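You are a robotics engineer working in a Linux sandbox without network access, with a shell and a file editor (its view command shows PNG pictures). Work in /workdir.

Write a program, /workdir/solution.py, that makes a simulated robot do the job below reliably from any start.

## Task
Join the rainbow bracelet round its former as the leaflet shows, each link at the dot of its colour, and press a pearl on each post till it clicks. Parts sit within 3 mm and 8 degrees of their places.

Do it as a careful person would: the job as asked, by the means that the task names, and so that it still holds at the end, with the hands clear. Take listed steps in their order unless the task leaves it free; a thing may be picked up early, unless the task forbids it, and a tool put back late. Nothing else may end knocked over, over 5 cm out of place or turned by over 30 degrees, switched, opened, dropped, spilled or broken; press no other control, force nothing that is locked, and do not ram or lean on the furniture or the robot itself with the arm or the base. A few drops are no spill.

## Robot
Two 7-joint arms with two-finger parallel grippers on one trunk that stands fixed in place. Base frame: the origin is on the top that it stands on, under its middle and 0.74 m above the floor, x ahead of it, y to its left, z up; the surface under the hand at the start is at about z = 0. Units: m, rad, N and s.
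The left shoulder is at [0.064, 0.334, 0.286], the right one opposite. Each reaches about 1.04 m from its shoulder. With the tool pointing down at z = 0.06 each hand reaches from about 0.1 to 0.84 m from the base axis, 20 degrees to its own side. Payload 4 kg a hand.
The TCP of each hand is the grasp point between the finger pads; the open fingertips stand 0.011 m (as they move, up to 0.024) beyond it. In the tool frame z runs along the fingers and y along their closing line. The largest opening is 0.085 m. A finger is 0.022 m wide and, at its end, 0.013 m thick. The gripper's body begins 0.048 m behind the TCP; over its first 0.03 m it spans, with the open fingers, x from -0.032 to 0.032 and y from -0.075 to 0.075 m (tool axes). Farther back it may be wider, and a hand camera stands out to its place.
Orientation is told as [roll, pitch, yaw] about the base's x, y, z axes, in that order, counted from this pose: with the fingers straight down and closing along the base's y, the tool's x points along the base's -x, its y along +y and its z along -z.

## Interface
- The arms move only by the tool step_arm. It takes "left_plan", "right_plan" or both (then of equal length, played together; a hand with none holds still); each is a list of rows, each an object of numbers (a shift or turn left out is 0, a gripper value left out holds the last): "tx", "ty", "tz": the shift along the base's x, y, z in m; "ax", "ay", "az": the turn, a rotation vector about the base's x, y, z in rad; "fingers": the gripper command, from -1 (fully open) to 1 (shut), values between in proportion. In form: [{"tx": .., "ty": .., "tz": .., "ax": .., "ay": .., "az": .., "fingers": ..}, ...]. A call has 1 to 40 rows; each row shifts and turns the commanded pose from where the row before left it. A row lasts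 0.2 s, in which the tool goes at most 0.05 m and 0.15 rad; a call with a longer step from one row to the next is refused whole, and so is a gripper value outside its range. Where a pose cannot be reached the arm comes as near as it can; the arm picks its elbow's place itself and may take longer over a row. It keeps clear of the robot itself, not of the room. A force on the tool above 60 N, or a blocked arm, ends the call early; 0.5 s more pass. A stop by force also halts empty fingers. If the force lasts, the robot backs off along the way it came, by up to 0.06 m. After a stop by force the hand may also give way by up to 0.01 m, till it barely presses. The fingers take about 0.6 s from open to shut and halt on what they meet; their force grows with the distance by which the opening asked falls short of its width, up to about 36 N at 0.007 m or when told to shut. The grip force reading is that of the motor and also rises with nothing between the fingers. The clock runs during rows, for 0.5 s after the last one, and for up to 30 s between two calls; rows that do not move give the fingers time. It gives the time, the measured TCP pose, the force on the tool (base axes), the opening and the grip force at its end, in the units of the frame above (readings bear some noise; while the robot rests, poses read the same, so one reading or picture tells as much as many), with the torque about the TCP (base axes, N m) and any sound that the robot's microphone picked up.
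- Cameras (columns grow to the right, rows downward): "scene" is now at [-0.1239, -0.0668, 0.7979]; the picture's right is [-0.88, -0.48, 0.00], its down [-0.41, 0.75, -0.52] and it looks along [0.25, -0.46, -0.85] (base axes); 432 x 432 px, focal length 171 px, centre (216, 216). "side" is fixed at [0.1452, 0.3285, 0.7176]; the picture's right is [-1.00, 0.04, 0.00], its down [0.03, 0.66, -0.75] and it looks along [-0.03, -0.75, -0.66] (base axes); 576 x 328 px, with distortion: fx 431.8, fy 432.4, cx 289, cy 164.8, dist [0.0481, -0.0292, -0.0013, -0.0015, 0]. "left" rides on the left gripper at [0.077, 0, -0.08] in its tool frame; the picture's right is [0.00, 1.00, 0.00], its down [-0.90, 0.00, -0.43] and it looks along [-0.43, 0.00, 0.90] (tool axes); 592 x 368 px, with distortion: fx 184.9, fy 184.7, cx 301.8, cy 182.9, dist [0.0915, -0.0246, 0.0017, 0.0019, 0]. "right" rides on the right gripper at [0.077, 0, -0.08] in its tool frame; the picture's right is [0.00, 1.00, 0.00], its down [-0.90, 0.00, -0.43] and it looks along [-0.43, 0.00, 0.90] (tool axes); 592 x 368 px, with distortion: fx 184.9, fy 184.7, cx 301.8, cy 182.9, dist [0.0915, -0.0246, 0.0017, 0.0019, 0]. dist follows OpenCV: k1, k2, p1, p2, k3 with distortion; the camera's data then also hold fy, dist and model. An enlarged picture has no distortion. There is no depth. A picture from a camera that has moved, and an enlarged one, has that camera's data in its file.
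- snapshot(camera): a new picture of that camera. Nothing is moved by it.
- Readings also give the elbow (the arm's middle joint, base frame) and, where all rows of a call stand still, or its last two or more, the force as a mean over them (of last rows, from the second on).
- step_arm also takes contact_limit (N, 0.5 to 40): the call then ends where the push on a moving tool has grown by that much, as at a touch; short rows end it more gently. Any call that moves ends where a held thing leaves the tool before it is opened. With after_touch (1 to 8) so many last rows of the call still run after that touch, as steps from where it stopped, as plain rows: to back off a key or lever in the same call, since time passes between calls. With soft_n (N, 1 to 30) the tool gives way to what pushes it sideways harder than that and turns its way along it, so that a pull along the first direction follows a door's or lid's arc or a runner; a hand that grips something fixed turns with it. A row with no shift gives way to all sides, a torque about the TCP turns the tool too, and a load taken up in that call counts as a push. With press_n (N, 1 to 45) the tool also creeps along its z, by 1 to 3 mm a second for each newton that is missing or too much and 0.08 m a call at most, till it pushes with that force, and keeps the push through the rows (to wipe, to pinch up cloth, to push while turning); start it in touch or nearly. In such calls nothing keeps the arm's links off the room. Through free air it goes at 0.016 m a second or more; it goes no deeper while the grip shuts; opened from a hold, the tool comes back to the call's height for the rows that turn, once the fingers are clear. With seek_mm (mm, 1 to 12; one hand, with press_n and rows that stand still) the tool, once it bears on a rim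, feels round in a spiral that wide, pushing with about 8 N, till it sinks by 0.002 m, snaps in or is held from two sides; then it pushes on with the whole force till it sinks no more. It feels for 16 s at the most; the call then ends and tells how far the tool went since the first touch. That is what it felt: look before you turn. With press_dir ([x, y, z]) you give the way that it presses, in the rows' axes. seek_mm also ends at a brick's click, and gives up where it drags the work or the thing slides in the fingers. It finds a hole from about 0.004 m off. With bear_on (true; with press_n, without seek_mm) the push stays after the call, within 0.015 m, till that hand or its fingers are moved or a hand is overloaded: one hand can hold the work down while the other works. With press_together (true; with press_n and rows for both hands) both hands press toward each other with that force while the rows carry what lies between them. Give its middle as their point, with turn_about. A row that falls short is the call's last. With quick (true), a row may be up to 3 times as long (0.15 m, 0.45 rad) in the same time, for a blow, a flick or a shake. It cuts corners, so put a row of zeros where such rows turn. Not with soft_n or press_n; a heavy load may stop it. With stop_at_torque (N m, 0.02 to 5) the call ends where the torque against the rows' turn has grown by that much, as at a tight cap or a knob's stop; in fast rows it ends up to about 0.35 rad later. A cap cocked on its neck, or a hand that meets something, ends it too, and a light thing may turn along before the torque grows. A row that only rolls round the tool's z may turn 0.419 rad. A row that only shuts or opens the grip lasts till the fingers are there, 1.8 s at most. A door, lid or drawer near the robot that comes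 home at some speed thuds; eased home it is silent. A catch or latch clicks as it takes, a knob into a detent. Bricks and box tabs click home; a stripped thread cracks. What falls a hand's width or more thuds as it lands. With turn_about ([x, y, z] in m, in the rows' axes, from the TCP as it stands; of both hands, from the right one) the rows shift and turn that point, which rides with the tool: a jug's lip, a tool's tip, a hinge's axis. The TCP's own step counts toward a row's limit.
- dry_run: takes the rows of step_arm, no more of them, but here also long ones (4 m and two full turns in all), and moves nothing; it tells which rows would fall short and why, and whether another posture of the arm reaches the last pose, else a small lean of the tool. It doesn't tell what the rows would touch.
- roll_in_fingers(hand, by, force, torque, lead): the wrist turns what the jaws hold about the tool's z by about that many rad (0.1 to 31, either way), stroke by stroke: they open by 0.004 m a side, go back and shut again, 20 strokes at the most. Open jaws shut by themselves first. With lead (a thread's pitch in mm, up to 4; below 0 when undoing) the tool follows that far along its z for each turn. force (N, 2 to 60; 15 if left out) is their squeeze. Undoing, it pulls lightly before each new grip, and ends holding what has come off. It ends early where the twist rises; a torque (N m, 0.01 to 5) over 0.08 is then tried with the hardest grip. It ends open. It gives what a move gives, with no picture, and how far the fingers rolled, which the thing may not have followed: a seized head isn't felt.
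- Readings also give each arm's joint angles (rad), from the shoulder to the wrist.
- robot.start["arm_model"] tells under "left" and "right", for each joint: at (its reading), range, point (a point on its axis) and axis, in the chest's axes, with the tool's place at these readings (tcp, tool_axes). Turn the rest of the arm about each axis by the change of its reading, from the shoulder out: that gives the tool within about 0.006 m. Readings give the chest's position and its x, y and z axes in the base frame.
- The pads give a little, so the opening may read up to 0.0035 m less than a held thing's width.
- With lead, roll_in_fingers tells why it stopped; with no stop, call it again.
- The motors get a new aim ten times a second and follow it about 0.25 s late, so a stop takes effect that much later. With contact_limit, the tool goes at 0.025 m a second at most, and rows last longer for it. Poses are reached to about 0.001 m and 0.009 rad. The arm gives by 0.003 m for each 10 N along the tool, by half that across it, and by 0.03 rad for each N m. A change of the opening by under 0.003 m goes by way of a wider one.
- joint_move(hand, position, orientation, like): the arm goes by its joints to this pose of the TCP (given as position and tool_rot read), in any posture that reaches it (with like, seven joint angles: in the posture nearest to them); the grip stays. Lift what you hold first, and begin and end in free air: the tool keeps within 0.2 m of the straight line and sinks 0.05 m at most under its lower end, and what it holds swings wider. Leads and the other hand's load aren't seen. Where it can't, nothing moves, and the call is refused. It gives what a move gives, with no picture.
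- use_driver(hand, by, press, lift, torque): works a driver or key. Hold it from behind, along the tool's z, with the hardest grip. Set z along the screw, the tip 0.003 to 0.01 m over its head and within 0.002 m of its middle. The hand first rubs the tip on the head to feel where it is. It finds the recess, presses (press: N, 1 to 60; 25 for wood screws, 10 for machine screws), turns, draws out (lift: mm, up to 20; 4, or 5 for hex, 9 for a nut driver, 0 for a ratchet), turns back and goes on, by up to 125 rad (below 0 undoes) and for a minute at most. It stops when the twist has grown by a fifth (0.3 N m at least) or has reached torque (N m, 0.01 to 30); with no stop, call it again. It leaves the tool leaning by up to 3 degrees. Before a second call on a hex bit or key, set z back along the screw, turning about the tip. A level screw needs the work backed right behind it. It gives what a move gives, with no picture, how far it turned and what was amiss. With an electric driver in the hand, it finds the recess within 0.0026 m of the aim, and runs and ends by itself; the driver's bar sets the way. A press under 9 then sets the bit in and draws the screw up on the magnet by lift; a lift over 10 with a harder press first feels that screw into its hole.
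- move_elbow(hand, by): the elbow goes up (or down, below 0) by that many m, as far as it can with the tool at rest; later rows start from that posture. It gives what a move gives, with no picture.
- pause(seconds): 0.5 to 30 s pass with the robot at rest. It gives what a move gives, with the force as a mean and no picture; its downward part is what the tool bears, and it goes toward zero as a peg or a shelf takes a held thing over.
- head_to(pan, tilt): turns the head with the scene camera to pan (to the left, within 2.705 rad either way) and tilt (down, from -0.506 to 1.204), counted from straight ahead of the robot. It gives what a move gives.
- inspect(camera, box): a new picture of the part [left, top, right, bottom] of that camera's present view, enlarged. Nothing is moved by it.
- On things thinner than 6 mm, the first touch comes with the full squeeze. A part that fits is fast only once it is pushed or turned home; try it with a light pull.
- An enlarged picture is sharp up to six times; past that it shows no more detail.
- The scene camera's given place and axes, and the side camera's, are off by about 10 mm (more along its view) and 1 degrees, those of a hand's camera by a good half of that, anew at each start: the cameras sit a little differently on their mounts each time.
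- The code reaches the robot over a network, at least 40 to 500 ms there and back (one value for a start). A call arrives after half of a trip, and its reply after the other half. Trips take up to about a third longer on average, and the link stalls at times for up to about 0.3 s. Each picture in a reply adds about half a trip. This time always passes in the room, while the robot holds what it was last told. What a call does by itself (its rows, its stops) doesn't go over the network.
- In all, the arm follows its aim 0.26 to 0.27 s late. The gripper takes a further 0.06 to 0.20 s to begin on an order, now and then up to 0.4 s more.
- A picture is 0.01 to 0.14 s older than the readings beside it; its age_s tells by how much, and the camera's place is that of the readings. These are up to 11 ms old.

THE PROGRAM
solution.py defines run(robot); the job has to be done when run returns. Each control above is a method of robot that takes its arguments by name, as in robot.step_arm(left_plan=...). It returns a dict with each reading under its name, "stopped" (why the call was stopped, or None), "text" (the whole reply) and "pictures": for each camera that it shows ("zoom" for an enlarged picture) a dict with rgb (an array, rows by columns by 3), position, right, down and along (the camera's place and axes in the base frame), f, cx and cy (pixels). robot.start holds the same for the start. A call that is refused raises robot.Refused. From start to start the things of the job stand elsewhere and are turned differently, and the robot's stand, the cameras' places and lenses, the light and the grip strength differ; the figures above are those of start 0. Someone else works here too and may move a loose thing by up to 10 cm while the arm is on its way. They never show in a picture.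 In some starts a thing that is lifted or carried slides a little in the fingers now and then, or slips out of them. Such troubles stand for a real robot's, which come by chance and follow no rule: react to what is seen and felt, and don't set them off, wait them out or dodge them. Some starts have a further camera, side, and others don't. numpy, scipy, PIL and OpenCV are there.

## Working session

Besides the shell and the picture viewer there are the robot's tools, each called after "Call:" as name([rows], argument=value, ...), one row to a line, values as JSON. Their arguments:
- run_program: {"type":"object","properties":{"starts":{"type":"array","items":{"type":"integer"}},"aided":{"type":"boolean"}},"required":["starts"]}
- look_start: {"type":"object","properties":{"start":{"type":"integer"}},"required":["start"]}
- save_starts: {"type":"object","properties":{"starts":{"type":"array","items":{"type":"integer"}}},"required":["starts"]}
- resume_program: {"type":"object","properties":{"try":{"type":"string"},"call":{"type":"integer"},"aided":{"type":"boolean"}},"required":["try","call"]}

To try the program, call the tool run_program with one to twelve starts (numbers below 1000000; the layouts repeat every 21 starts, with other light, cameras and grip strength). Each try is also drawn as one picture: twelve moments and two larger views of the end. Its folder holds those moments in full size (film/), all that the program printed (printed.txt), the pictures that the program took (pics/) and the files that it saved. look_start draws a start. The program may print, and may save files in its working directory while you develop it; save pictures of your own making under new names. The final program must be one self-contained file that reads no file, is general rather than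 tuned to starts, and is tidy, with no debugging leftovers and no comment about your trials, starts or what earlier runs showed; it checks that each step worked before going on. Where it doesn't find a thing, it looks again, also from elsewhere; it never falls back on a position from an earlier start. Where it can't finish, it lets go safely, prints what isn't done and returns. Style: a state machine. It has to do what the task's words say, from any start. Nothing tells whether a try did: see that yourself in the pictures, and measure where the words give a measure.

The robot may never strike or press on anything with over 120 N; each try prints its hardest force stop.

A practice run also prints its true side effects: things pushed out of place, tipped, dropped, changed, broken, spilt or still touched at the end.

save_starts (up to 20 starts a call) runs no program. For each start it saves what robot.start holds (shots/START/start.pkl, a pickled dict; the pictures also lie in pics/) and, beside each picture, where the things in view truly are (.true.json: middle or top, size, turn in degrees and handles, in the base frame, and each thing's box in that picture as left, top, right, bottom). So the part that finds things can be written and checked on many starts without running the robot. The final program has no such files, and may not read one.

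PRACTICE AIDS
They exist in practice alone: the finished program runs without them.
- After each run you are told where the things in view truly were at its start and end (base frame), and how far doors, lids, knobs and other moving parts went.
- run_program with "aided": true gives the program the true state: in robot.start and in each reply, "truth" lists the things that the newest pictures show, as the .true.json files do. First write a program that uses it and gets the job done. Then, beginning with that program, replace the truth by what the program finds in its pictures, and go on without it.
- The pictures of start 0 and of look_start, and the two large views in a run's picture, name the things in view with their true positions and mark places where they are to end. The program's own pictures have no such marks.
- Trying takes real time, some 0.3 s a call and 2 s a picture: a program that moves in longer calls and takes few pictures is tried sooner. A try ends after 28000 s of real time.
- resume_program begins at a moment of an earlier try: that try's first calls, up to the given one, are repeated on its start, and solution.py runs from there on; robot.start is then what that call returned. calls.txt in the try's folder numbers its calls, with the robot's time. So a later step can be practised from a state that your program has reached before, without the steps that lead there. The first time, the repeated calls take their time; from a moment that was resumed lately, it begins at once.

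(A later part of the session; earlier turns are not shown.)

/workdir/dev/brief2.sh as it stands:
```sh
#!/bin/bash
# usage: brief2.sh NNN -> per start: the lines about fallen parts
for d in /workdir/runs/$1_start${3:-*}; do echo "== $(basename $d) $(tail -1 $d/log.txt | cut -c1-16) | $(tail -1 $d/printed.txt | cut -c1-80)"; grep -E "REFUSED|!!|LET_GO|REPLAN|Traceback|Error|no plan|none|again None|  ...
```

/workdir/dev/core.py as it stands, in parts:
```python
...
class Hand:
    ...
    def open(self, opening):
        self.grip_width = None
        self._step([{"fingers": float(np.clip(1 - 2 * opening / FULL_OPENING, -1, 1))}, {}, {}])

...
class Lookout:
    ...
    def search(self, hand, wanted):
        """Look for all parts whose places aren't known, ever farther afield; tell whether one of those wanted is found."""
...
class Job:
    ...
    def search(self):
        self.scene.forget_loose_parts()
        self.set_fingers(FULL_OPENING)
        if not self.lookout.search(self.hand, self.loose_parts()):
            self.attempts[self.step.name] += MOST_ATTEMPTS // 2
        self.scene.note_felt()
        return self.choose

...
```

Call:
run_program(starts=[80,81,82,84,85,86,87,88,92,146,159,95])

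```text
start 80: the program ran to its end; ended at 723 s after 362 calls; force stops 0; side effects: none; picture: runs/038_start80/film.png
truly, at the start (base frame, m): bracelet link middle [0.27, -0.406, 0.011], turned -6.0 degrees; bracelet link middle [0.131, -0.154, 0.015], turned 45.0 degrees; bracelet link middle [0.07, -0.17, 0.011], turned -119.0 degrees; bracelet link middle [0.26, -0.323, 0.015], turned 53.0 degrees; bracelet link middle [0.386, -0.408, 0.011], turned 52.0 degrees; pearl cap middle [0.103, -0.032, 0.011], turned -40.0 degrees; pearl cap middle [0.141, -0.064, 0.011], turned -40.0 degrees; pearl cap middle [0.18, -0.097, 0.011], turned -40.0 degrees; pearl cap middle [0.218, -0.129, 0.011], turned -40.0 degrees; pearl cap middle [0.256, -0.161, 0.011], turned -40.0 degrees; pearl cap middle [0.294, -0.194, 0.011], turned -40.0 degrees; rainbow bracelet leaflet middle [0.43, -0.056, 0.133], turned -33.0 degrees
truly, at the end (base frame, m): bracelet link middle [0.188, -0.278, 0.023], turned -14.0 degrees; bracelet link middle [0.164, -0.301, 0.027], turned -75.0 degrees; bracelet link middle [0.132, -0.292, 0.023], turned -135.0 degrees; bracelet link middle [0.123, -0.26, 0.027], turned 165.0 degrees; bracelet link middle [0.147, -0.236, 0.023], turned 105.0 degrees; pearl cap middle [0.19, -0.259, 0.039], turned 18.0 degrees; pearl cap middle [0.165, -0.234, 0.039], turned 4.0 degrees; pearl cap middle [0.181, -0.295, 0.039], turned 4.0 degrees; pearl cap middle [0.13, -0.243, 0.039], turned 34.0 degrees; pearl cap middle [0.121, -0.278, 0.039], turned 33.0 degrees; pearl cap middle [0.146, -0.304, 0.039], turned 3.0 degrees; starter link middle [0.179, -0.245, 0.027], turned 45.0 degrees; felt pearl pad middle [0.199, -0.113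, 0.003], turned -40.0 degrees; rainbow bracelet leaflet middle [0.43, -0.056, 0.133], turned -33.0 degrees
The bracelet is finished.

start 81: the program ran to its end; ended at 689 s after 379 calls; force stops 0; side effects: none; picture: runs/038_start81/film.png
truly, at the start (base frame, m): bracelet link middle [0.143, -0.385, 0.011], turned 21.0 degrees; bracelet link middle [0.079, -0.162, 0.015], turned 33.0 degrees; bracelet link middle [-0.003, -0.251, 0.011], turned -115.0 degrees; bracelet link middle [0.293, -0.375, 0.015], turned 90.0 degrees; bracelet link middle [0.313, -0.473, 0.011], turned 25.0 degrees; pearl cap middle [0.218, -0.154, 0.011], turned -47.0 degrees; pearl cap middle [0.252, -0.19, 0.011], turned -47.0 degrees; pearl cap middle [0.286, -0.227, 0.011], turned -47.0 degrees; pearl cap middle [0.32, -0.264, 0.011], turned -47.0 degrees; pearl cap middle [0.354, -0.301, 0.011], turned -47.0 degrees; pearl cap middle [0.387, -0.338, 0.011], turned -47.0 degrees; rainbow bracelet leaflet middle [0.324, 0.005, 0.133], turned -40.0 degrees; felt pearl pad middle [0.303, -0.246, 0.003], turned -47.0 degrees; starter link middle [0.179, -0.245, 0.027], turned 45.0 degrees
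truly, at the end (base frame, m): bracelet link middle [0.188, -0.277, 0.023], turned -14.0 degrees; bracelet link middle [0.165, -0.301, 0.027], turned -75.0 degrees; bracelet link middle [0.132, -0.292, 0.023], turned -135.0 degrees; bracelet link middle [0.123, -0.26, 0.027], turned 165.0 degrees; bracelet link middle [0.147, -0.236, 0.023], turned 106.0 degrees; pearl cap middle [0.13, -0.243, 0.039], turned 29.0 degrees; pearl cap middle [0.121, -0.278, 0.039], turned 31.0 degrees; pearl cap middle [0.147, -0.303, 0.039], turned -3.0 degrees; pearl cap middle [0.181, -0.294, 0.039], turned -7.0 degrees; pearl cap middle [0.165, -0.234, 0.039], turned -3.0 degrees; pearl cap middle [0.19, -0.259, 0.039], turned -32.0 degrees; starter link middle [0.179, -0.245, 0.027], turned 45.0 degrees; felt pearl pad middle [0.303, -0.246, 0.003], turned -47.0 degrees; rainbow bracelet leaflet middle [0.324, 0.005, 0.133], turned -40.0 degrees
The bracelet is finished.

start 82: the program ran to its end; ended at 1181 s after 531 calls; force stops 0; side effects: none; picture: runs/038_start82/film.png
truly, at the start (base frame, m): bracelet link middle [0.158, -0.407, 0.011], turned 42.0 degrees; bracelet link middle [0.043, -0.146, 0.015], turned 22.0 degrees; bracelet link middle [0.03, -0.244, 0.011], turned -110.0 degrees; bracelet link middle [0.254, -0.357, 0.015], turned 64.0 degrees; bracelet link middle [0.231, -0.432, 0.011], turned 43.0 degrees; pearl cap middle [0.128, -0.059, 0.011], turned -46.0 degrees; pearl cap middle [0.162, -0.096, 0.011], turned -46.0 degrees; pearl cap middle [0.197, -0.132, 0.011], turned -46.0 degrees; pearl cap middle [0.231, -0.168, 0.011], turned -46.0 degrees; pearl cap middle [0.266, -0.204, 0.011], turned -46.0 degrees;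 pearl cap middle [0.3, -0.24, 0.011], turned -46.0 degrees; rainbow bracelet leaflet middle [0.44, -0.128, 0.133], turned -39.0 degrees; felt pearl pad middle [0.214, -0.15, 0.003], turned -46.0 degrees; starter link middle [0.179, -0.245, 0.027], turned 45.0 degrees; masking tape roll middle [0.757, -0.233, 0.012], turned -45.0 degrees
truly, at the end (base frame, m): bracelet link middle [0.188, -0.278, 0.023], turned -15.0 degrees; bracelet link middle [0.164, -0.301, 0.027], turned -75.0 degrees; bracelet link middle [0.132, -0.293, 0.023], turned -135.0 degrees; bracelet link middle [0.123, -0.26, 0.027], turned 166.0 degrees; bracelet link middle [0.147, -0.236, 0.023], turned 104.0 degrees; pearl cap middle [0.19, -0.26, 0.039], turned -2.0 degrees; pearl cap middle [0.165, -0.234, 0.039], turned -81.0 degrees; pearl cap middle [0.13, -0.243, 0.039], turned -1.0 degrees; pearl cap middle [0.121, -0.278, 0.039], turned -5.0 degrees; pearl cap middle [0.146, -0.304, 0.039], turned -32.0 degrees; pearl cap middle [0.181, -0.295, 0.039], turned -31.0 degrees; starter link middle [0.179, -0.245, 0.027], turned 45.0 degrees; felt pearl pad middle [0.214, -0.15, 0.003], turned -47.0 degrees; rainbow bracelet leaflet middle [0.44, -0.128, 0.133], turned -39.0 degrees
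set_down: the part has slipped from its grip
carry: the part has slipped from its grip
pick: the part has slipped from its grip
recover: stopped in row 3 (left hand): the held thing left the tool; the commanded pose is now the measured one
The bracelet is finished.

start 84: the program ran to its end; ended at 631 s after 330 calls; force stops 0; side effects: none; picture: runs/038_start84/film.png
truly, at the start (base frame, m): bracelet link middle [0.158, -0.429, 0.011], turned 25.0 degrees; bracelet link middle [0.068, -0.135, 0.015], turned 50.0 degrees; bracelet link middle [0.0, -0.224, 0.011], turned -109.0 degrees; bracelet link middle [0.266, -0.351, 0.015], turned 58.0 degrees; bracelet link middle [0.217, -0.409, 0.011], turned 68.0 degrees; pearl cap middle [0.16, -0.117, 0.011], turned -47.0 degrees; pearl cap middle [0.194, -0.153, 0.011], turned -47.0 degrees; pearl cap middle [0.228, -0.19, 0.011], turned -47.0 degrees; pearl cap middle [0.262, -0.227, 0.011], turned -47.0 degrees; pearl cap middle [0.296, -0.264, 0.011], turned -47.0 degrees; pearl cap middle [0.33, -0.3, 0.011], turned -47.0 degrees; rainbow bracelet leaflet middle [0.358, -0.017, 0.133], turned -28.0 degrees; masking tape roll middle [0.757, -0.233, 0.012], turned -45.0 degrees
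truly, at the end (base frame, m): bracelet link middle [0.188, -0.278, 0.023], turned -15.0 degrees; bracelet link middle [0.164, -0.301, 0.027], turned -75.0 degrees; bracelet link middle [0.132, -0.293, 0.023], turned -136.0 degrees; bracelet link middle [0.123, -0.26, 0.027], turned 165.0 degrees; bracelet link middle [0.147, -0.237, 0.023], turned 104.0 degrees; pearl cap middle [0.165, -0.234, 0.039], turned -32.0 degrees; pearl cap middle [0.13, -0.243, 0.039], turned -33.0 degrees; pearl cap middle [0.121, -0.278, 0.039], turned -3.0 degrees; pearl cap middle [0.146, -0.304, 0.039], turned -32.0 degrees; pearl cap middle [0.181, -0.294, 0.039], turned -32.0 degrees; pearl cap middle [0.19, -0.26, 0.039], turned -61.0 degrees; starter link middle [0.179, -0.245, 0.027], turned 45.0 degrees; felt pearl pad middle [0.245, -0.209, 0.003], turned -47.0 degrees; rainbow bracelet leaflet middle [0.358, -0.017, 0.133], turned -28.0 degrees
The bracelet is finished.

start 85: the program ran to its end; ended at 575 s after 293 calls; force stops 0; side effects: none; picture: runs/038_start85/film.png
truly, at the start (base frame, m): bracelet link middle [0.169, -0.389, 0.011], turned 9.0 degrees; bracelet link middle [0.074, -0.12, 0.015], turned 90.0 degrees; bracelet link middle [0.035, -0.235, 0.011], turned -132.0 degrees; bracelet link middle [0.251, -0.315, 0.015], turned 83.0 degrees; bracelet link middle [0.261, -0.399, 0.011], turned 50.0 degrees; pearl cap middle [0.189, -0.136, 0.011], turned -42.0 degrees; pearl cap middle [0.226, -0.169, 0.011], turned -42.0 degrees; pearl cap middle [0.263, -0.202, 0.011], turned -42.0 degrees; pearl cap middle [0.301, -0.236, 0.011], turned -42.0 degrees; pearl cap middle [0.338, -0.269, 0.011], turned -42.0 degrees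; rainbow bracelet leaflet middle [0.312, 0.043, 0.133], turned -31.0 degrees; felt pearl pad middle [0.245, -0.186, 0.003], turned -42.0 degrees
truly, at the end (base frame, m): bracelet link middle [0.188, -0.277, 0.023], turned -15.0 degrees; bracelet link middle [0.164, -0.301, 0.027], turned -75.0 degrees; bracelet link middle [0.132, -0.292, 0.023], turned -136.0 degrees; bracelet link middle [0.123, -0.26, 0.027], turned 165.0 degrees; bracelet link middle [0.147, -0.236, 0.023], turned 104.0 degrees; pearl cap middle [0.165, -0.234, 0.039], turned -27.0 degrees; pearl cap middle [0.13, -0.243, 0.039], turned 4.0 degrees; pearl cap middle [0.121, -0.278, 0.039], turned 4.0 degrees; pearl cap middle [0.146, -0.304, 0.039], turned -27.0 degrees; pearl cap middle [0.181, -0.294, 0.039], turned -26.0 degrees; pearl cap middle [0.19, -0.26, 0.039], turned -26.0 degrees; starter link middle [0.179, -0.245, 0.027], turned 45.0 degrees; felt pearl pad middle [0.245, -0.186, 0.003], turned -42.0 degrees; rainbow bracelet leaflet middle [0.312, 0.043, 0.133], turned -31.0 degrees
The bracelet is finished.

start 86: the program ran to its end; ended at 671 s after 334 calls; force stops 0; side effects: none; picture: runs/038_start86/film.png
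truly, at the start (base frame, m): bracelet link middle [0.223, -0.39, 0.011], turned 15.0 degrees; bracelet link middle [0.014, -0.135, 0.015], turned 44.0 degrees; bracelet link middle [0.042, -0.094, 0.011], turned -135.0 degrees; bracelet link middle [0.301, -0.371, 0.015], turned 55.0 degrees; bracelet link middle [0.417, -0.41, 0.011], turned 50.0 degrees; pearl cap middle [0.112, -0.084, 0.011], turned -37.0 degrees; pearl cap middle [0.152, -0.114, 0.011], turned -37.0 degrees; pearl cap middle [0.192, -0.144, 0.011], turned -37.0 degrees; pearl cap middle [0.232, -0.174, 0.011], turned -37.0 degrees; pearl cap middle [0.272, -0.204, 0.011], turned -37.0 degrees; pearl cap middle [0.312, -0.234, 0.011], turned -37.0 degrees; rainbow bracelet leaflet middle [0.408, -0.038, 0.133], turned -56.0 degrees; masking tape roll middle [0.757, -0.233, 0.012], turned -45.0 degrees; starter link middle [0.179, -0.245, 0.027], turned 45.0 degrees
truly, at the end (base frame, m): bracelet link middle [0.188, -0.278, 0.023], turned -15.0 degrees; bracelet link middle [0.164, -0.301, 0.027], turned -75.0 degrees; bracelet link middle [0.132, -0.293, 0.023], turned -135.0 degrees; bracelet link middle [0.123, -0.26, 0.027], turned 165.0 degrees; bracelet link middle [0.147, -0.237, 0.023], turned 105.0 degrees; pearl cap middle [0.19, -0.26, 0.039], turned -22.0 degrees; pearl cap middle [0.165, -0.234, 0.039], turned -53.0 degrees; pearl cap middle [0.13, -0.244, 0.039], turned -83.0 degrees; pearl cap middle [0.121, -0.278, 0.039], turned 37.0 degrees; pearl cap middle [0.146, -0.303, 0.039], turned 7.0 degrees; pearl cap middle [0.181, -0.294, 0.039], turned 38.0 degrees; starter link middle [0.179, -0.245, 0.027], turned 45.0 degrees; felt pearl pad middle [0.212, -0.159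, 0.003], turned -37.0 degrees; rainbow bracelet leaflet middle [0.408, -0.038, 0.133], turned -56.0 degrees
The bracelet is finished.

start 87: the program ran to its end; ended at 642 s after 322 calls; force stops 0; side effects: none; picture: runs/038_start87/film.png
truly, at the start (base frame, m): bracelet link middle [0.212, -0.408, 0.011], turned 15.0 degrees; bracelet link middle [0.119, -0.146, 0.015], turned 66.0 degrees; bracelet link middle [0.043, -0.14, 0.011], turned -118.0 degrees; bracelet link middle [0.306, -0.4, 0.015], turned 73.0 degrees; bracelet link middle [0.251, -0.506, 0.011], turned 85.0 degrees; pearl cap middle [0.14, -0.048, 0.011], turned -49.0 degrees; pearl cap middle [0.173, -0.085, 0.011], turned -49.0 degrees; pearl cap middle [0.206, -0.123, 0.011], turned -49.0 degrees; pearl cap middle [0.239, -0.16, 0.011], turned -49.0 degrees; pearl cap middle [0.272, -0.198, 0.011], turned -49.0 degrees; pearl cap middle [0.305, -0.235, 0.011], turned -49.0 degrees; rainbow bracelet leaflet middle [0.428, -0.115, 0.133], turned -42.0 degrees; felt pearl pad middle [0.223, -0.142, 0.003], turned -49.0 degrees
truly, at the end (base frame, m): bracelet link middle [0.188, -0.278, 0.023], turned -15.0 degrees; bracelet link middle [0.164, -0.301, 0.027], turned -75.0 degrees; bracelet link middle [0.132, -0.293, 0.023], turned -136.0 degrees; bracelet link middle [0.124, -0.26, 0.027], turned 165.0 degrees; bracelet link middle [0.147, -0.236, 0.023], turned 105.0 degrees; pearl cap middle [0.19, -0.26, 0.039], turned -5.0 degrees; pearl cap middle [0.165, -0.234, 0.039], turned 55.0 degrees; pearl cap middle [0.13, -0.243, 0.039], turned 58.0 degrees; pearl cap middle [0.121, -0.278, 0.039], turned 27.0 degrees; pearl cap middle [0.146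, -0.304, 0.039], turned -34.0 degrees; pearl cap middle [0.181, -0.295, 0.039], turned -63.0 degrees; starter link middle [0.18, -0.245, 0.027], turned 44.0 degrees; felt pearl pad middle [0.223, -0.142, 0.003], turned -49.0 degrees; rainbow bracelet leaflet middle [0.428, -0.115, 0.133], turned -42.0 degrees
The bracelet is finished.

start 88: the program ran to its end; ended at 683 s after 324 calls; force stops 0; side effects: none; picture: runs/038_start88/film.png
truly, at the start (base frame, m): bracelet link middle [0.186, -0.41, 0.011], turned 17.0 degrees; bracelet link middle [0.1, -0.077, 0.015], turned 50.0 degrees; bracelet link middle [0.038, -0.086, 0.011], turned -148.0 degrees; bracelet link middle [0.237, -0.349, 0.015], turned 85.0 degrees; bracelet link middle [0.273, -0.482, 0.011], turned 57.0 degrees; pearl cap middle [0.201, -0.157, 0.011], turned -49.0 degrees; pearl cap middle [0.233, -0.195, 0.011], turned -49.0 degrees; pearl cap middle [0.266, -0.232, 0.011], turned -49.0 degrees; pearl cap middle [0.299, -0.27, 0.011], turned -49.0 degrees; pearl cap middle [0.331, -0.308, 0.011], turned -49.0 degrees; pearl cap middle [0.364, -0.346, 0.011], turned -49.0 degrees; rainbow bracelet leaflet middle [0.328, 0.002, 0.133], turned -51.0 degrees; felt pearl pad middle [0.282, -0.251, 0.003], turned -49.0 degrees; starter link middle [0.179, -0.245, 0.027], turned 45.0 degrees
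truly, at the end (base frame, m): bracelet link middle [0.188, -0.277, 0.023], turned -16.0 degrees; bracelet link middle [0.164, -0.301, 0.027], turned -75.0 degrees; bracelet link middle [0.132, -0.293, 0.023], turned -135.0 degrees; bracelet link middle [0.124, -0.26, 0.027], turned 165.0 degrees; bracelet link middle [0.147, -0.236, 0.023], turned 105.0 degrees; pearl cap middle [0.131, -0.243, 0.039], turned -4.0 degrees; pearl cap middle [0.121, -0.278, 0.039], turned 25.0 degrees; pearl cap middle [0.146, -0.304, 0.039], turned -152.0 degrees; pearl cap middle [0.181, -0.294, 0.039], turned -64.0 degrees; pearl cap middle [0.165, -0.234, 0.039], turned -125.0 degrees; pearl cap middle [0.191, -0.259, 0.039], turned -35.0 degrees; starter link middle [0.18, -0.245, 0.027], turned 45.0 degrees; felt pearl pad middle [0.282, -0.251, 0.003], turned -49.0 degrees; rainbow bracelet leaflet middle [0.328, 0.002, 0.133], turned -51.0 degrees
The bracelet is finished.

start 92: the program ran to its end; ended at 588 s after 313 calls; force stops 0; side effects: none; picture: runs/038_start92/film.png
truly, at the start (base frame, m): bracelet link middle [0.457, 0.209, 0.011], turned 178.0 degrees; bracelet link middle [0.315, -0.125, 0.015], turned -179.0 degrees; bracelet link middle [0.401, -0.164, 0.011], turned 24.0 degrees; bracelet link middle [0.406, 0.191, 0.015], turned -137.0 degrees; bracelet link middle [0.423, 0.285, 0.011], turned -145.0 degrees; pearl cap middle [0.317, -0.038, 0.011], turned 91.0 degrees; pearl cap middle [0.316, 0.012, 0.011], turned 91.0 degrees; pearl cap middle [0.315, 0.062, 0.011], turned 91.0 degrees; pearl cap middle [0.314, 0.112, 0.011], turned 91.0 degrees; pearl cap middle [0.313, 0.162, 0.011], turned 91.0 degrees; pearl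 cap middle [0.312, 0.212, 0.011], turned 91.0 degrees; starter link middle [0.396, 0.05, 0.027], turned -180.0 degrees; felt pearl pad middle [0.315, 0.087, 0.003], turned 91.0 degrees; rainbow bracelet leaflet middle [0.169, -0.023, 0.133], turned 89.0 degrees
truly, at the end (base frame, m): bracelet link middle [0.414, 0.079, 0.023], turned 120.0 degrees; bracelet link middle [0.447, 0.079, 0.027], turned 60.0 degrees; bracelet link middle [0.464, 0.05, 0.023], turned -1.0 degrees; bracelet link middle [0.447, 0.021, 0.027], turned -60.0 degrees; bracelet link middle [0.413, 0.021, 0.023], turned -120.0 degrees; pearl cap middle [0.43, 0.014, 0.039], turned 91.0 degrees; pearl cap middle [0.399, 0.032, 0.039], turned 31.0 degrees; pearl cap middle [0.399, 0.068, 0.039], turned 90.0 degrees; pearl cap middle [0.43, 0.086, 0.039], turned 53.0 degrees; pearl cap middle [0.462, 0.068, 0.039], turned 31.0 degrees; pearl cap middle [0.461, 0.032, 0.039], turned 61.0 degrees; starter link middle [0.397, 0.05, 0.027], turned 180.0 degrees; rainbow bracelet leaflet middle [0.169, -0.023, 0.133], turned 89.0 degrees; felt pearl pad middle [0.306, 0.103, 0.003], turned 91.0 degrees; sealed paste pot middle [0.0, 0.55, 0.042], turned 90.0 degrees; masking tape roll middle [-0.02, 0.45, 0.012], turned 90.0 degrees
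carry: the part has slipped from its grip
pick: the fingers did not close on the pearl part as planned
The bracelet is finished.

start 146: the program ran to its end; ended at 773 s after 382 calls; force stops 0; side effects: none; picture: runs/038_start146/film.png
truly, at the start (base frame, m): bracelet link middle [0.206, -0.489, 0.011], turned 32.0 degrees; bracelet link middle [0.132, -0.195, 0.015], turned 56.0 degrees; bracelet link middle [-0.005, -0.222, 0.011], turned -115.0 degrees; bracelet link middle [0.304, -0.384, 0.015], turned 95.0 degrees; bracelet link middle [0.424, -0.474, 0.011], turned 45.0 degrees; pearl cap middle [0.204, -0.162, 0.011], turned -43.0 degrees; pearl cap middle [0.241, -0.196, 0.011], turned -43.0 degrees; pearl cap middle [0.277, -0.23, 0.011], turned -43.0 degrees; pearl cap middle [0.313, -0.265, 0.011], turned -43.0 degrees; pearl cap middle [0.35, -0.299, 0.011], turned -43.0 degrees; pearl cap middle [0.386, -0.333, 0.011], turned -43.0 degrees; rainbow bracelet leaflet middle [0.451, -0.151, 0.133], turned -53.0 degrees; felt pearl pad middle [0.295, -0.248, 0.003], turned -43.0 degrees
truly, at the end (base frame, m): bracelet link middle [0.188, -0.349, 0.023], turned -14.0 degrees; bracelet link middle [0.165, -0.372, 0.027], turned -75.0 degrees; bracelet link middle [0.132, -0.363, 0.023], turned -135.0 degrees; bracelet link middle [0.123, -0.331, 0.027], turned 165.0 degrees; bracelet link middle [0.147, -0.307, 0.023], turned 104.0 degrees; pearl cap middle [0.19, -0.33, 0.039], turned 0.0 degrees; pearl cap middle [0.165, -0.305, 0.039], turned -30.0 degrees; pearl cap middle [0.147, -0.374, 0.039], turned -148.0 degrees; pearl cap middle [0.121, -0.349, 0.039], turned -21.0 degrees; pearl cap middle [0.13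, -0.314, 0.039], turned -148.0 degrees; pearl cap middle [0.181, -0.365, 0.039], turned -88.0 degrees; starter link middle [0.18, -0.316, 0.027], turned 44.0 degrees; felt pearl pad middle [0.295, -0.248, 0.003], turned -43.0 degrees; rainbow bracelet leaflet middle [0.451, -0.151, 0.133], turned -53.0 degrees
The bracelet is finished.

start 159: the program ran to its end; ended at 762 s after 356 calls; force stops 0; side effects: none; picture: runs/038_start159/film.png
truly, at the start (base frame, m): bracelet link middle [0.223, -0.488, 0.011], turned 50.0 degrees; bracelet link middle [0.116, -0.151, 0.015], turned 72.0 degrees; bracelet link middle [0.11, -0.214, 0.011], turned -135.0 degrees; bracelet link middle [0.101, -0.43, 0.015], turned 83.0 degrees; bracelet link middle [0.327, -0.564, 0.011], turned 64.0 degrees; pearl cap middle [0.246, -0.218, 0.011], turned -58.0 degrees; pearl cap middle [0.272, -0.26, 0.011], turned -58.0 degrees; pearl cap middle [0.299, -0.303, 0.011], turned -58.0 degrees; pearl cap middle [0.326, -0.345, 0.011], turned -58.0 degrees; pearl cap middle [0.352, -0.387, 0.011], turned -58.0 degrees; pearl cap middle [0.379, -0.43, 0.011], turned -58.0 degrees; rainbow bracelet leaflet middle [0.392, -0.08, 0.133], turned -40.0 degrees; felt pearl pad middle [0.312, -0.324, 0.003], turned -58.0 degrees
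truly, at the end (base frame, m): bracelet link middle [0.188, -0.349, 0.023], turned -15.0 degrees; bracelet link middle [0.165, -0.372, 0.027], turned -75.0 degrees; bracelet link middle [0.132, -0.364, 0.023], turned -136.0 degrees; bracelet link middle [0.123, -0.331, 0.027], turned 166.0 degrees; bracelet link middle [0.147, -0.307, 0.023], turned 104.0 degrees; pearl cap middle [0.165, -0.305, 0.039], turned -43.0 degrees; pearl cap middle [0.147, -0.375, 0.039], turned -162.0 degrees; pearl cap middle [0.121, -0.349, 0.039], turned -70.0 degrees; pearl cap middle [0.19, -0.33, 0.039], turned -73.0 degrees; pearl cap middle [0.181, -0.365, 0.039], turned -72.0 degrees; pearl cap middle [0.13, -0.314, 0.039], turned -163.0 degrees; starter link middle [0.179, -0.316, 0.027], turned 45.0 degrees; felt pearl pad middle [0.312, -0.324, 0.003], turned -58.0 degrees; rainbow bracelet leaflet middle [0.392, -0.08, 0.133], turned -40.0 degrees
The bracelet is finished.

start 95: the program ran to its end; ended at 648 s after 310 calls; force stops 0; side effects: none; picture: runs/038_start95/film.png
truly, at the start (base frame, m): bracelet link middle [0.164, -0.396, 0.011], turned 2.0 degrees; bracelet link middle [0.041, -0.146, 0.015], turned 64.0 degrees; bracelet link middle [0.017, -0.207, 0.011], turned -132.0 degrees; bracelet link middle [0.243, -0.34, 0.015], turned 72.0 degrees; bracelet link middle [0.373, -0.472, 0.011], turned 85.0 degrees; pearl cap middle [0.126, -0.108, 0.011], turned -39.0 degrees; pearl cap middle [0.165, -0.14, 0.011], turned -39.0 degrees; pearl cap middle [0.204, -0.171, 0.011], turned -39.0 degrees; pearl cap middle [0.243, -0.202, 0.011], turned -39.0 degrees; pearl cap middle [0.282, -0.233, 0.011], turned -39.0 degrees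; pearl cap middle [0.321, -0.264, 0.011], turned -39.0 degrees; rainbow bracelet leaflet middle [0.276, 0.032, 0.133], turned -39.0 degrees
truly, at the end (base frame, m): bracelet link middle [0.188, -0.277, 0.023], turned -15.0 degrees; bracelet link middle [0.164, -0.301, 0.027], turned -75.0 degrees; bracelet link middle [0.132, -0.293, 0.023], turned -135.0 degrees; bracelet link middle [0.123, -0.26, 0.027], turned 165.0 degrees; bracelet link middle [0.147, -0.236, 0.023], turned 106.0 degrees; pearl cap middle [0.165, -0.234, 0.039], turned -25.0 degrees; pearl cap middle [0.13, -0.244, 0.039], turned -22.0 degrees; pearl cap middle [0.121, -0.278, 0.039], turned 6.0 degrees; pearl cap middle [0.146, -0.303, 0.039], turned -24.0 degrees; pearl cap middle [0.181, -0.294, 0.039], turned -25.0 degrees; pearl cap middle [0.19, -0.259, 0.039], turned -53.0 degrees; starter link middle [0.179, -0.245, 0.027], turned 45.0 degrees; felt pearl pad middle [0.223, -0.186, 0.003], turned -39.0 degrees; rainbow bracelet leaflet middle [0.276, 0.032, 0.133], turned -39.0 degrees
The bracelet is finished.
```

```bash
cd /workdir; dev/brief2.sh 038 40 | cut -c1-170
```

```text
== 038_start146  773.1 c382 END | The bracelet is finished.
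 167.4 again None was (304.4 -386.9 0.5) [0.01]
 172.7 examine blue [ 304. -385.   11.] None tilt False best 0 [] 0.2s
 295.9 plan right STAGE (255.5 -399.7 0.6) w48 tilt 0 lean 40 drop 0 cost 5.46 2.1s
 491.3 PRESS_ON l pearl 5
 491.3 sweep left (141.6 -350.2 65.3) [0. 0. 0.] cost 3.0 0.4s
 513.4 bore down True F [ 1.2  1.3 19.9] lag [ 0.4 -3.6 15.3]
== 038_start159  761.6 c356 END | The bracelet is finished.
  67.8 plan right STAGE (254.8 -559.6 0.2) w41 tilt 0 lean 50 drop 0 cost 8.89 3.1s
 303.2 plan right STAGE (274.8 -459.6 0.2) w48 tilt 0 lean 40 drop 0 cost 4.80 1.7s
 497.9 PRESS_ON l pearl 5
 497.9 sweep left (141.2 -350.3 65.1) [0. 0. 0.] cost 3.1 0.4s
 521.0 bore down True F [ 3.3 -0.2 19.2] lag [ 3.9 -4.1 15. ]
== 038_start80  723.4 c361 END | The bracelet is finished.
  78.7 REFUSED joint_move it found no way there; nothing moved
 524.9 no plan 2.7s
 553.3 examine pearl [103. -32.  11.] (103.4 -32.0 5.3) tilt 0 best 0.94 [] 6.6s
 553.3 no plan 2.8s
 553.3 PUSH r pearl 2
 553.3 sweep right (117.4 -9.9 36.9) [ -0. -42.   0.] cost 5.1 2.8s
 598.8 examine pearl [104. -74.  11.] (102.0 -35.4 5.2) tilt 0 best 0.96 [] 6.4s
 598.8 no plan 2.4s
 598.8 PUSH r pearl 2
 598.8 sweep right (116.0 -13.2 36.8) [ -0. -42.   0.] cost 5.9 2.3s
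 644.1 examine pearl [102. -63.  11.] (101.8 -44.9 5.6) tilt 0 best 0.96 [] 5.9s
== 038_start81  689.3 c379 END | The bracelet is finished.
 220.5 again None was (75.8 -162.8 0.8) [0.00]
 226.4 examine yellow [  78. -161.   11.] None tilt False best 0 [] 0.2s
 246.6 plan left STAGE (135.2 -148.2 0.9) w14 tilt 0 lean 30 drop 0 cost 3.70 1.0s
== 038_start82 1180.4 c531 END | The bracelet is finished.
 192.3 plan right STAGE (295.1 -408.6 0.1) w41 tilt 0 lean 40 drop 0 cost 3.50 2.2s
 370.3 REPLAN l green link
 370.3 redirect 28 True STAGE tilt 0 drop 0.0 cost 1.8
 385.9 !! Hindered the part has slipped from its grip
 391.4 REPLAN l green link
 391.4 redirect 27 True STAGE tilt 0 drop 0.0 cost 1.7
 424.5 REPLAN l green link
 424.5 redirect 28 True STAGE tilt 0 drop 0.0 cost 1.8
 430.3 !! Hindered the part has slipped from its grip
 509.8 examine green [ 126. -129.    4.] (119.7 -132.0 2.6) tilt 72 best 0.74 [] 18.6s
 509.8 plan left STAGE (35.1 -168.6 6.1) w48 tilt 90 lean 10 drop 0 cost 8.25 1.6s
 545.1 !! Hindered the part has slipped from its grip
 547.7 !! Hindered stopped in row 3 (left hand): the held thing left the tool; the commanded pose is now the measured one
 627.0 examine green [ 126. -127.    4.] (119.4 -130.3 2.7) tilt 72 best 0.76 [] 14.9s
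 627.0 plan left STAGE (35.1 -168.6 6.1) w48 tilt 90 lean 10 drop 0 cost 8.19 1.8s
 697.9 examine green [  45. -169.    8.] (33.9 -169.6 6.2) tilt 90 best 0.83 [] 15.1s
 697.9 plan left STAGE (55.1 -168.6 0.1) w48 tilt 0 lean -50 drop 0 cost 4.92 2.5s
 794.5 examine green [  57. -169.   10.] (55.7 -168.5 1.0) tilt 1 best 0.79 [] 16.5s
 794.5 plan left STAGE (315.1 -308.6 0.1) w48 tilt 0 lean 0 drop 0 cost 2.25 4.9s
== 038_start84  631.0 c330 END | The bracelet is finished.
 196.8 again None was (66.7 -136.1 1.0) [0.00]
 217.2 examine yellow [  68. -134.   11.] (32.4 -194.3 1.1) tilt 0 best 0.79 [] 14.7s
== 038_start85  574.9 c293 END | The bracelet is finished.
 329.3 REPLAN r purple link
== 038_start86  671.0 c334 END | The bracelet is finished.
 179.8 plan left STAGE (95.5 -169.0 0.4) w41 tilt 0 lean -10 drop 0 cost 2.86 2.8s
 195.4 plan left STAGE (275.5 -309.0 0.4) w41 tilt 0 lean -10 drop 0 cost 2.06 2.4s
 314.5 plan left STAGE (275.5 -309.0 0.4) w14 tilt 0 lean -30 drop 0 cost 2.43 1.1s
== 038_start87  642.3 c322 END | The bracelet is finished.
 262.2 plan left STAGE (255.8 -329.6 -0.4) w48 tilt 0 lean -0 drop 0 cost 2.08 1.2s
 337.9 again None was (252.2 -510.1 -0.7) [0.00]
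 354.3 examine purple [ 252. -508.   10.] (184.6 -492.4 0.5) tilt 1 best 0.69 [] 12.9s
== 038_start88  682.6 c324 END | The bracelet is finished.
 106.8 plan left STAGE (115.4 -148.8 0.0) w14 tilt 0 lean 20 drop 0 cost 2.97 2.0s
 294.9 plan left STAGE (75.4 -148.8 0.0) w14 tilt 0 lean 10 drop 0 cost 3.17 1.1s
 306.3 plan left STAGE (95.4 -168.8 0.0) w14 tilt 0 lean 20 drop 0 cost 3.16 1.1s
== 038_start92  588.4 c313 END | The bracelet is finished.
 162.7 !! Hindered the part has slipped from its grip
 397.7 !! Hindered the fingers did not close on the pearl part as planned
== 038_start95  648.2 c310 END | The bracelet is finished.
 187.3 plan right STAGE (295.4 -368.4 -0.2) w41 tilt 0 lean -20 drop 0 cost 4.49 1.9s
```

```bash
cd /workdir; awk '$1>318 && $1<432' runs/038_start82/log.txt | cut -c1-200; echo; awk '$1>145 && $1<200' runs/038_start92/log.txt | cut -c1-200; echo; awk '$1>380 && $1<440' runs/038_start92/log.txt | cut -c1-200
```

```text
 318.3 c148   feel 4.0 reached True off [-0.1  0.6  0.3] [ 0.  -0.  -0.2] F [ 0.5 -0.3 -0.3] open 47.8
 318.3 c148 RELEASE l orange link
 321.9 c150 INSPECT l orange link
 323.2 c152   ring re 0.7/-0.3 or 0.7/-0.3 ye 0.5/0.0 bl 0.8/0.4 [40] 0.75 0.76 0.77 0.83 0.2s
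 323.2 c152 CHOOSE l orange link
 323.2 c152   plan left seat w48 tilt 0 lean -40 drop 12 cost 2.74 0.1s
 323.2 c152 APPROACH l green link
 337.3 c158   again (30.0 -241.1 -0.1 | -0.1 0.3 -109.5) was (29.4 -241.9 0.0 | 0.1 0.1 -109.3) v41 [0.89]
 337.3 c158 PICK l green link
 340.9 c159   feel 4.0 reached True off [ 0.3 -0.1 -0.4] [0.  0.2 0.2] F [-0.1  0.1 -0.2] open 55.7
 342.7 c160   gripped 48.0
 345.4 c161 CARRY l green link
 357.8 c164 ALIGN l green link
 359.2 c166   in fingers moved [-1.1 -1.   1.1] [-11.3   1.8   7. ] open 45.8 v42 [0.16 0.22 0.55 0.26 0.32 0.39 0.35 0.32]
 359.2 c167   ring re 0.6/-0.0 ye 0.5/-0.1 bl 0.7/0.0 [40, 43] 0.76 0.72 0.76 0.5s
 359.2 c167 SET_DOWN l green link
 366.6 c168   feel 4.0 reached False off [-0.2 -0.8  6.6] [-0.   0.3 -0.4] F [ 0.1 -0.3  0.9] open 45.8
 369.0 c169 ALIGN l green link
 370.3 c171   in fingers moved [-0.3  1.6 -1. ] [3.6 0.5 9.9] open 45.8 v44 [0.58 0.58 0.59 0.67 0.66 0.83 0.68 0.27]
 370.3 c172   ring re 0.1/0.0 ye 0.5/-0.0 bl 0.4/-0.0 [45] 0.50 0.60 0.78 0.2s
 370.3 c172   redirect 1 False
 370.3 c172 REPLAN l green link
 370.3 c172   redirect 2 False
 370.3 c172   redirect 28 True STAGE tilt 0 drop 0.0 cost 1.8
 370.3 c172 CARRY l green link
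 378.1 c174 ALIGN l green link
 379.4 c176   in fingers moved [ 0.3  0.1 -0.2] [-0.3  0.7  0.5] open 45.8 v46 [0.87 0.87 0.87]
 379.4 c176 SET_DOWN l green link
 385.9 c177   !! Hindered the part has slipped from its grip
 385.9 c177 RECOVER l green link
 391.4 c181   in fingers moved [ 0.4 -0.1 -0.2] [0.5 1.1 0.8] open 45.0 v47 [0.86 0.87 0.87]
 391.4 c181 REPLAN l green link
 391.4 c181   redirect 2 False
 391.4 c181   redirect 27 True STAGE tilt 0 drop 0.0 cost 1.7
 391.4 c181 CARRY l green link
 394.6 c182 ALIGN l green link
 396.0 c184   in fingers moved [ 0. -0. -0.] [-0.   0.2  0. ] open 45.0 v48 [0.87 0.86 0.86]
 396.0 c184 SET_DOWN l green link
 401.9 c185   feel 4.0 reached False off [ 1.2 -0.2  4.6] [-0.1  0.  -0.1] F [0.3 0.1 0.4] open 45.0
 401.9 c185 RELEASE l green link
 406.2 c187 CHOOSE l green link
 406.2 c187   plan left seat w48 tilt 0 lean -40 drop 12 cost 1.73 0.2s
 406.2 c187 APPROACH l green link
 410.8 c191   again (97.6 -147.8 0.0 | 0.0 0.2 149.4) was (95.1 -148.6 0.1 | 0.0 0.0 150.0) v49 [0.86]
 410.8 c191 PICK l green link
 414.4 c192   feel 4.0 reached True off [0.  0.5 0.6] [ 0.1 -0.   0.1] F [0.  1.  0.6] open 56.3
 416.0 c193   gripped 48.2
 418.4 c194 CARRY l green link
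 423.1 c196 ALIGN l green link
 424.5 c198   in fingers moved [-0.4 -0.1  0.1] [-1.4  1.4 14. ] open 46.8 v50 [0.24 0.30 0.83]
 424.5 c199   ring re? 0.1/0.0 ye 0.4/-0.0 bl 0.4/0.0 [51] 0.00 0.63 0.77 0.2s
 424.5 c199   redirect 1 False
 424.5 c199 REPLAN l green link
 424.5 c199   redirect 2 False
 424.5 c199   redirect 28 True STAGE tilt 0 drop 0.0 cost 1.8
 424.5 c199 CARRY l green link
 428.3 c201     STRAYED [ 1.22  1.01 -0.    1.19 -0.43  1.49  2.35] [-0.08 -0.05 -0.07  0.1  -0.1  -0.19 -0.11]
 428.3 c201     < joint_move stopped: stopped (left hand): the held thing left the tool; the commanded pose is now the measured one
 430.3 c201   !! Hindered the part has slipped from its grip
 430.3 c201 RECOVER l green link

 150.0 c83   again (458.8 209.6 0.6 | -0.1 -0.0 177.7) was (461.3 210.4 0.8 | -0.1 0.1 177.7) v25 [0.86]
 150.0 c83 PICK r orange link
 153.6 c84   feel 4.0 reached True off [0.1 1.2 0.1] [0.3 0.1 0.3] F [ 0.8  0.1 -0.4] open 22.6
 155.2 c85   gripped 13.8
 157.6 c86 CARRY r orange link
 159.8 c88     STRAYED [ 0.9   0.67  0.01  1.66  0.1   0.65 -0.46] [-0.01  0.04 -0.01 -0.08 -0.02  0.04  0.16]
 159.8 c88     < joint_move stopped: stopped (right hand): the held thing left the tool; the commanded pose is now the measured one
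 162.7 c88   !! Hindered the part has slipped from its grip
 162.7 c88 RECOVER r orange link
 165.1 c90 INSPECT_CLOSELY r orange link
 177.5 c97   ring re 0.4/-0.8 ye 0.5/-0.1 bl 0.3/0.1 [26, 27] 0.76 0.74 0.74 0.4s
 177.5 c97 CHOOSE r orange link
 177.5 c97 SEARCH r orange link
 183.3 c102   identify orange (441.8 143.4 0.8 | -0.0 -0.1 147.4) True v29 [0.82 0.82] []
 183.3 c103   identify green (396.6 -164.1 0.8 | 0.2 -0.1 22.7) True v30 [0.83 0.83] []
 183.3 c104   identify purple (428.3 288.5 0.8 | 0.0 -0.1 -145.8) True v31 [0.75 0.74] []
 183.3 c105   identify pearl (316.6 -36.1 5.9 | -0.0 0.0 -0.0) True v32 [0.98] []
 183.3 c106   identify pearl (315.3 114.0 5.9 | 0.0 0.0 -0.0) True v33 [0.98] []
 183.3 c107   identify pearl (316.2 13.9 5.9 | -0.0 0.1 0.0) True v34 [0.98] []
 183.3 c108   identify pearl (315.7 64.0 5.9 | 0.0 0.0 -0.0) True v35 [0.99] []
 183.3 c109   identify pearl (314.2 214.2 5.8 | 0.1 0.0 -0.0) True v36 [0.95] []
 183.3 c110   identify pearl (314.8 164.1 5.8 | 0.1 0.0 0.0) True v37 [0.96] []
 183.3 c110 CHOOSE r orange link
 183.3 c110   plan right seat w14 tilt 0 lean 10 drop 0 cost 0.83 0.5s
 183.3 c110 APPROACH r orange link
 198.7 c115   again (440.5 142.4 0.5 | 0.1 -0.0 147.1) was (441.8 143.4 0.8 | -0.0 -0.1 147.4) v38 [0.87]
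 198.7 c115 PICK r orange link

 390.9 c208   again (314.9 111.7 5.8 | 0.0 0.0 -0.0) was (315.3 114.0 5.9 | 0.0 0.0 -0.0) v60 [0.99]
 390.9 c208 PICK r pearl 3
 394.3 c209   feel 4.0 reached True off [-0.8 -0.1  1.1] [-0.1 -0.2  0.2] F [ 0.   0.1 -0.3] open 21.6
 396.0 c210   gripped 0.0
 397.7 c211   !! Hindered the fingers did not close on the pearl part as planned
 397.7 c211 RECOVER r pearl 3
 401.4 c213 INSPECT_CLOSELY r pearl 3
 413.1 c220   ring re 0.5/0.0 or 0.6/-0.1 ye 0.2/0.2 gr 0.4/-0.6 bl 0.3/-0.0 pu 0.4/0.1 pe 0.4/0.1 pe 0.5/0.1 [61, 62] 0.68 0.79 0.69 0.67 0.68 0.64 0.90 0.88 0.9s
 413.1 c220 CHOOSE r pearl 3
 413.1 c220 SEARCH r pearl 3
 419.5 c225   identify pearl (306.7 129.1 5.9 | 0.0 0.0 -0.0) True v64 [0.98] []
 419.5 c226   identify pearl (312.6 -21.6 5.9 | -0.0 0.0 0.0) True v65 [0.98] []
 419.5 c227   identify pearl (307.2 228.6 5.8 | 0.0 0.0 -0.0) True v66 [0.93] []
 419.5 c228   identify pearl (309.7 178.8 5.8 | 0.1 0.0 -0.0) True v67 [0.96] []
 419.5 c228 CHOOSE r pearl 3
 419.5 c228   plan right seat w13 tilt 0 lean -40 drop 0 cost 0.88 5.4s
 419.5 c228 APPROACH r pearl 3
 437.9 c233   again (306.4 126.6 5.9 | 0.1 0.0 -0.0) was (306.7 129.1 5.9 | 0.0 0.0 -0.0) v68 [0.99]
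 437.9 c233 PICK r pearl 3
```

```bash
cd /workdir; cat > dev/t61.py <<'E'
import glob,re,collections,numpy as np
S=collections.defaultdict(lambda: collections.Counter()); ev=[]
for f in sorted(glob.glob('/workdir/runs/0*_start*/log.txt')):
    n=int(f.split('/')[-2][:3])
    if n<26 or n==27: continue
    cur=None; step=''
    for l in open(f):
        m=re.search(r' PICK [lr] (\w+)',l)
        if m: step=m.group(1)
        m=re.search(r'gripped ([\d.]+)',l)
        if m:
            w=float(m.group(1)); k='pearl' if step=='pearl' else ('post' if step in('blue','yellow','red') else 'hole')
            cur=(k,'x' if w<8 else 13 if w<17 else 21 if w<25 else 41 if w<43 else 48); S[cur]['n']+=1; first=True; hit=False
        if cur is None: continue
        m=re.search(r'in fingers moved \[(.*?)\] \[(.*?)\]',l)
        if m and first:
            first=False; d=np.array(m.group(1).split(),float); r=np.array(m.group(2).split(),float)
            if np.abs(r).max()>5 or np.abs(d).max()>2.5: S[cur]['twist']+=1; ev.append((f.split('/')[-2],cur,d,r))
        if 'slipped from' in l and not hit: S[cur]['slip']+=1; hit=True; ev.append((f.split('/')[-2],cur,'slip'))
        if 'RELEASE' in l or 'forced drop' in l: cur=None
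for k in sorted(S,key=str): print(k,dict(S[k]))
for e in ev: print(*e)
E
python3 dev/t61.py
```

```text
('hole', 13) {'n': 88, 'twist': 6, 'slip': 2}
('hole', 48) {'n': 187, 'twist': 9, 'slip': 8}
('pearl', 'x') {'n': 1}
('pearl', 13) {'n': 397, 'twist': 20, 'slip': 8}
('post', 13) {'n': 119, 'slip': 2, 'twist': 1}
('post', 21) {'n': 4, 'slip': 2}
('post', 41) {'n': 108, 'slip': 5, 'twist': 1}
('post', 48) {'n': 2}
026_start33 ('post', 13) slip
026_start35 ('pearl', 13) [-1.2  0.1  1.5] [ -0.1 -12.7   0. ]
028_start24 ('pearl', 13) slip
028_start24 ('pearl', 13) slip
028_start24 ('pearl', 13) [-3.   0.5  3.8] [-1.8  6.5 -0.1]
028_start29 ('pearl', 13) [-1.1  0.1  2.1] [ 1.6 -5.5  0.8]
028_start33 ('hole', 48) [-0.2 -0.8 -0.6] [ 7.9 -1.1  9.2]
028_start33 ('pearl', 13) slip
030_start48 ('hole', 13) [-0.9  0.   2.7] [-1.3  4.5 -1.3]
030_start48 ('pearl', 13) [-2.1  0.2  2.5] [ 0.4 12.2  0.2]
030_start48 ('pearl', 13) [-3.4  0.   3.6] [-0.5 16.4 -0.1]
030_start49 ('pearl', 13) [-0.2  0.5 -0.3] [-0.1 11.2 -1.2]
030_start49 ('pearl', 13) [-4.3  0.5  5.1] [-0.5 -7.5  0. ]
031_start51 ('post', 41) slip
031_start51 ('pearl', 13) [-3.9 -0.1  3. ] [ 0.7 -3.3 -0.1]
031_start51 ('pearl', 13) [-4.9  0.   3.4] [ -0.1 -11.7   0. ]
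031_start51 ('pearl', 13) [-4.3 -0.   5.3] [-0.5 14.4  0.3]
031_start51 ('pearl', 13) slip
031_start51 ('pearl', 13) [-2.6 -0.   3.6] [ -0.3 -11.2   0.1]
031_start51 ('pearl', 13) slip
031_start51 ('pearl', 13) [-4.3 -0.1  3.5] [-0.4 -7.3  0.2]
031_start51 ('pearl', 13) [-3.2 -0.   2.8] [ 0.2 -0.5 -0.5]
031_start51 ('pearl', 13) [-3.2 -0.1  1.9] [-0.3  1.6 -1.2]
031_start51 ('pearl', 13) [-0.7  0.   3.6] [-0.2  0.4 -0. ]
031_start51 ('pearl', 13) [-1.3  0.1  2.7] [-4.  -5.9  0.4]
031_start51 ('pearl', 13) [-2.8 -0.   3.6] [ 0.1 -8.5 -0.1]
031_start52 ('pearl', 13) [-1.8 -0.2  2.9] [-3.9 15.   3.5]
031_start53 ('post', 41) slip
033_start75 ('pearl', 13) [-2.1  0.6  2.5] [-1.3  5.2 -1.1]
033_start75 ('pearl', 13) [ 1.  -0.  -2.3] [ -1.8 -16.6  -1.4]
034_start104 ('hole', 48) slip
034_start104 ('hole', 48) [-0.8  0.2 -0.3] [-6.4 -0.8 -0.2]
034_start104 ('hole', 13) slip
034_start71 ('post', 41) [-2.2 -0.2  3. ] [ 0.1 -0.5 -0.3]
034_start71 ('hole', 13) [-2.6  0.6  0.9] [-2.5 -3.  -2.7]
034_start96 ('hole', 48) [ 1.8  0.6 -3.6] [ 6.1 -0.7  4.2]
035_start59 ('hole', 13) [-2.2  0.8  3.8] [-2.1 -4.  -0. ]
035_start60 ('post', 13) slip
035_start63 ('post', 13) [3.8 1.3 0.8] [-1.3 -1.9  5. ]
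035_start63 ('hole', 48) [ 0.1 -0.3 -1.7] [-7.6 -0.8 -4.9]
035_start63 ('hole', 48) slip
035_start63 ('hole', 48) slip
035_start63 ('pearl', 13) slip
035_start64 ('post', 21) slip
035_start64 ('post', 41) slip
036_start69 ('hole', 48) slip
036_start69 ('hole', 48) [ 0.9 -1.1  2.3] [ 5.8 16.7 -6.9]
036_start72 ('post', 41) slip
036_start72 ('hole', 48) slip
037_start134 ('post', 21) slip
037_start134 ('post', 41) slip
037_start138 ('hole', 13) [-0.3 -0.5  0.3] [ 8.2 -1.5  3.4]
037_start74 ('hole', 48) [-0.5  0.3 -1.2] [-2.   1.6 -7. ]
037_start74 ('pearl', 13) slip
037_start74 ('pearl', 13) slip
037_start77 ('hole', 13) [ 0.6 -0.4  0.4] [-0.  -5.5 -3.7]
038_start80 ('hole', 13) [-2.7  0.9  2.4] [-1.6 -4.  -0.8]
038_start82 ('hole', 48) [-1.1 -0.   0.9] [-2.9  3.1  5.9]
038_start82 ('hole', 48) [-1.1 -1.   1.1] [-11.3   1.8   7. ]
038_start82 ('hole', 48) slip
038_start82 ('hole', 48) [-0.4 -0.1  0.1] [-1.4  1.4 14. ]
038_start82 ('hole', 48) slip
038_start82 ('hole', 48) slip
038_start92 ('hole', 13) slip
```

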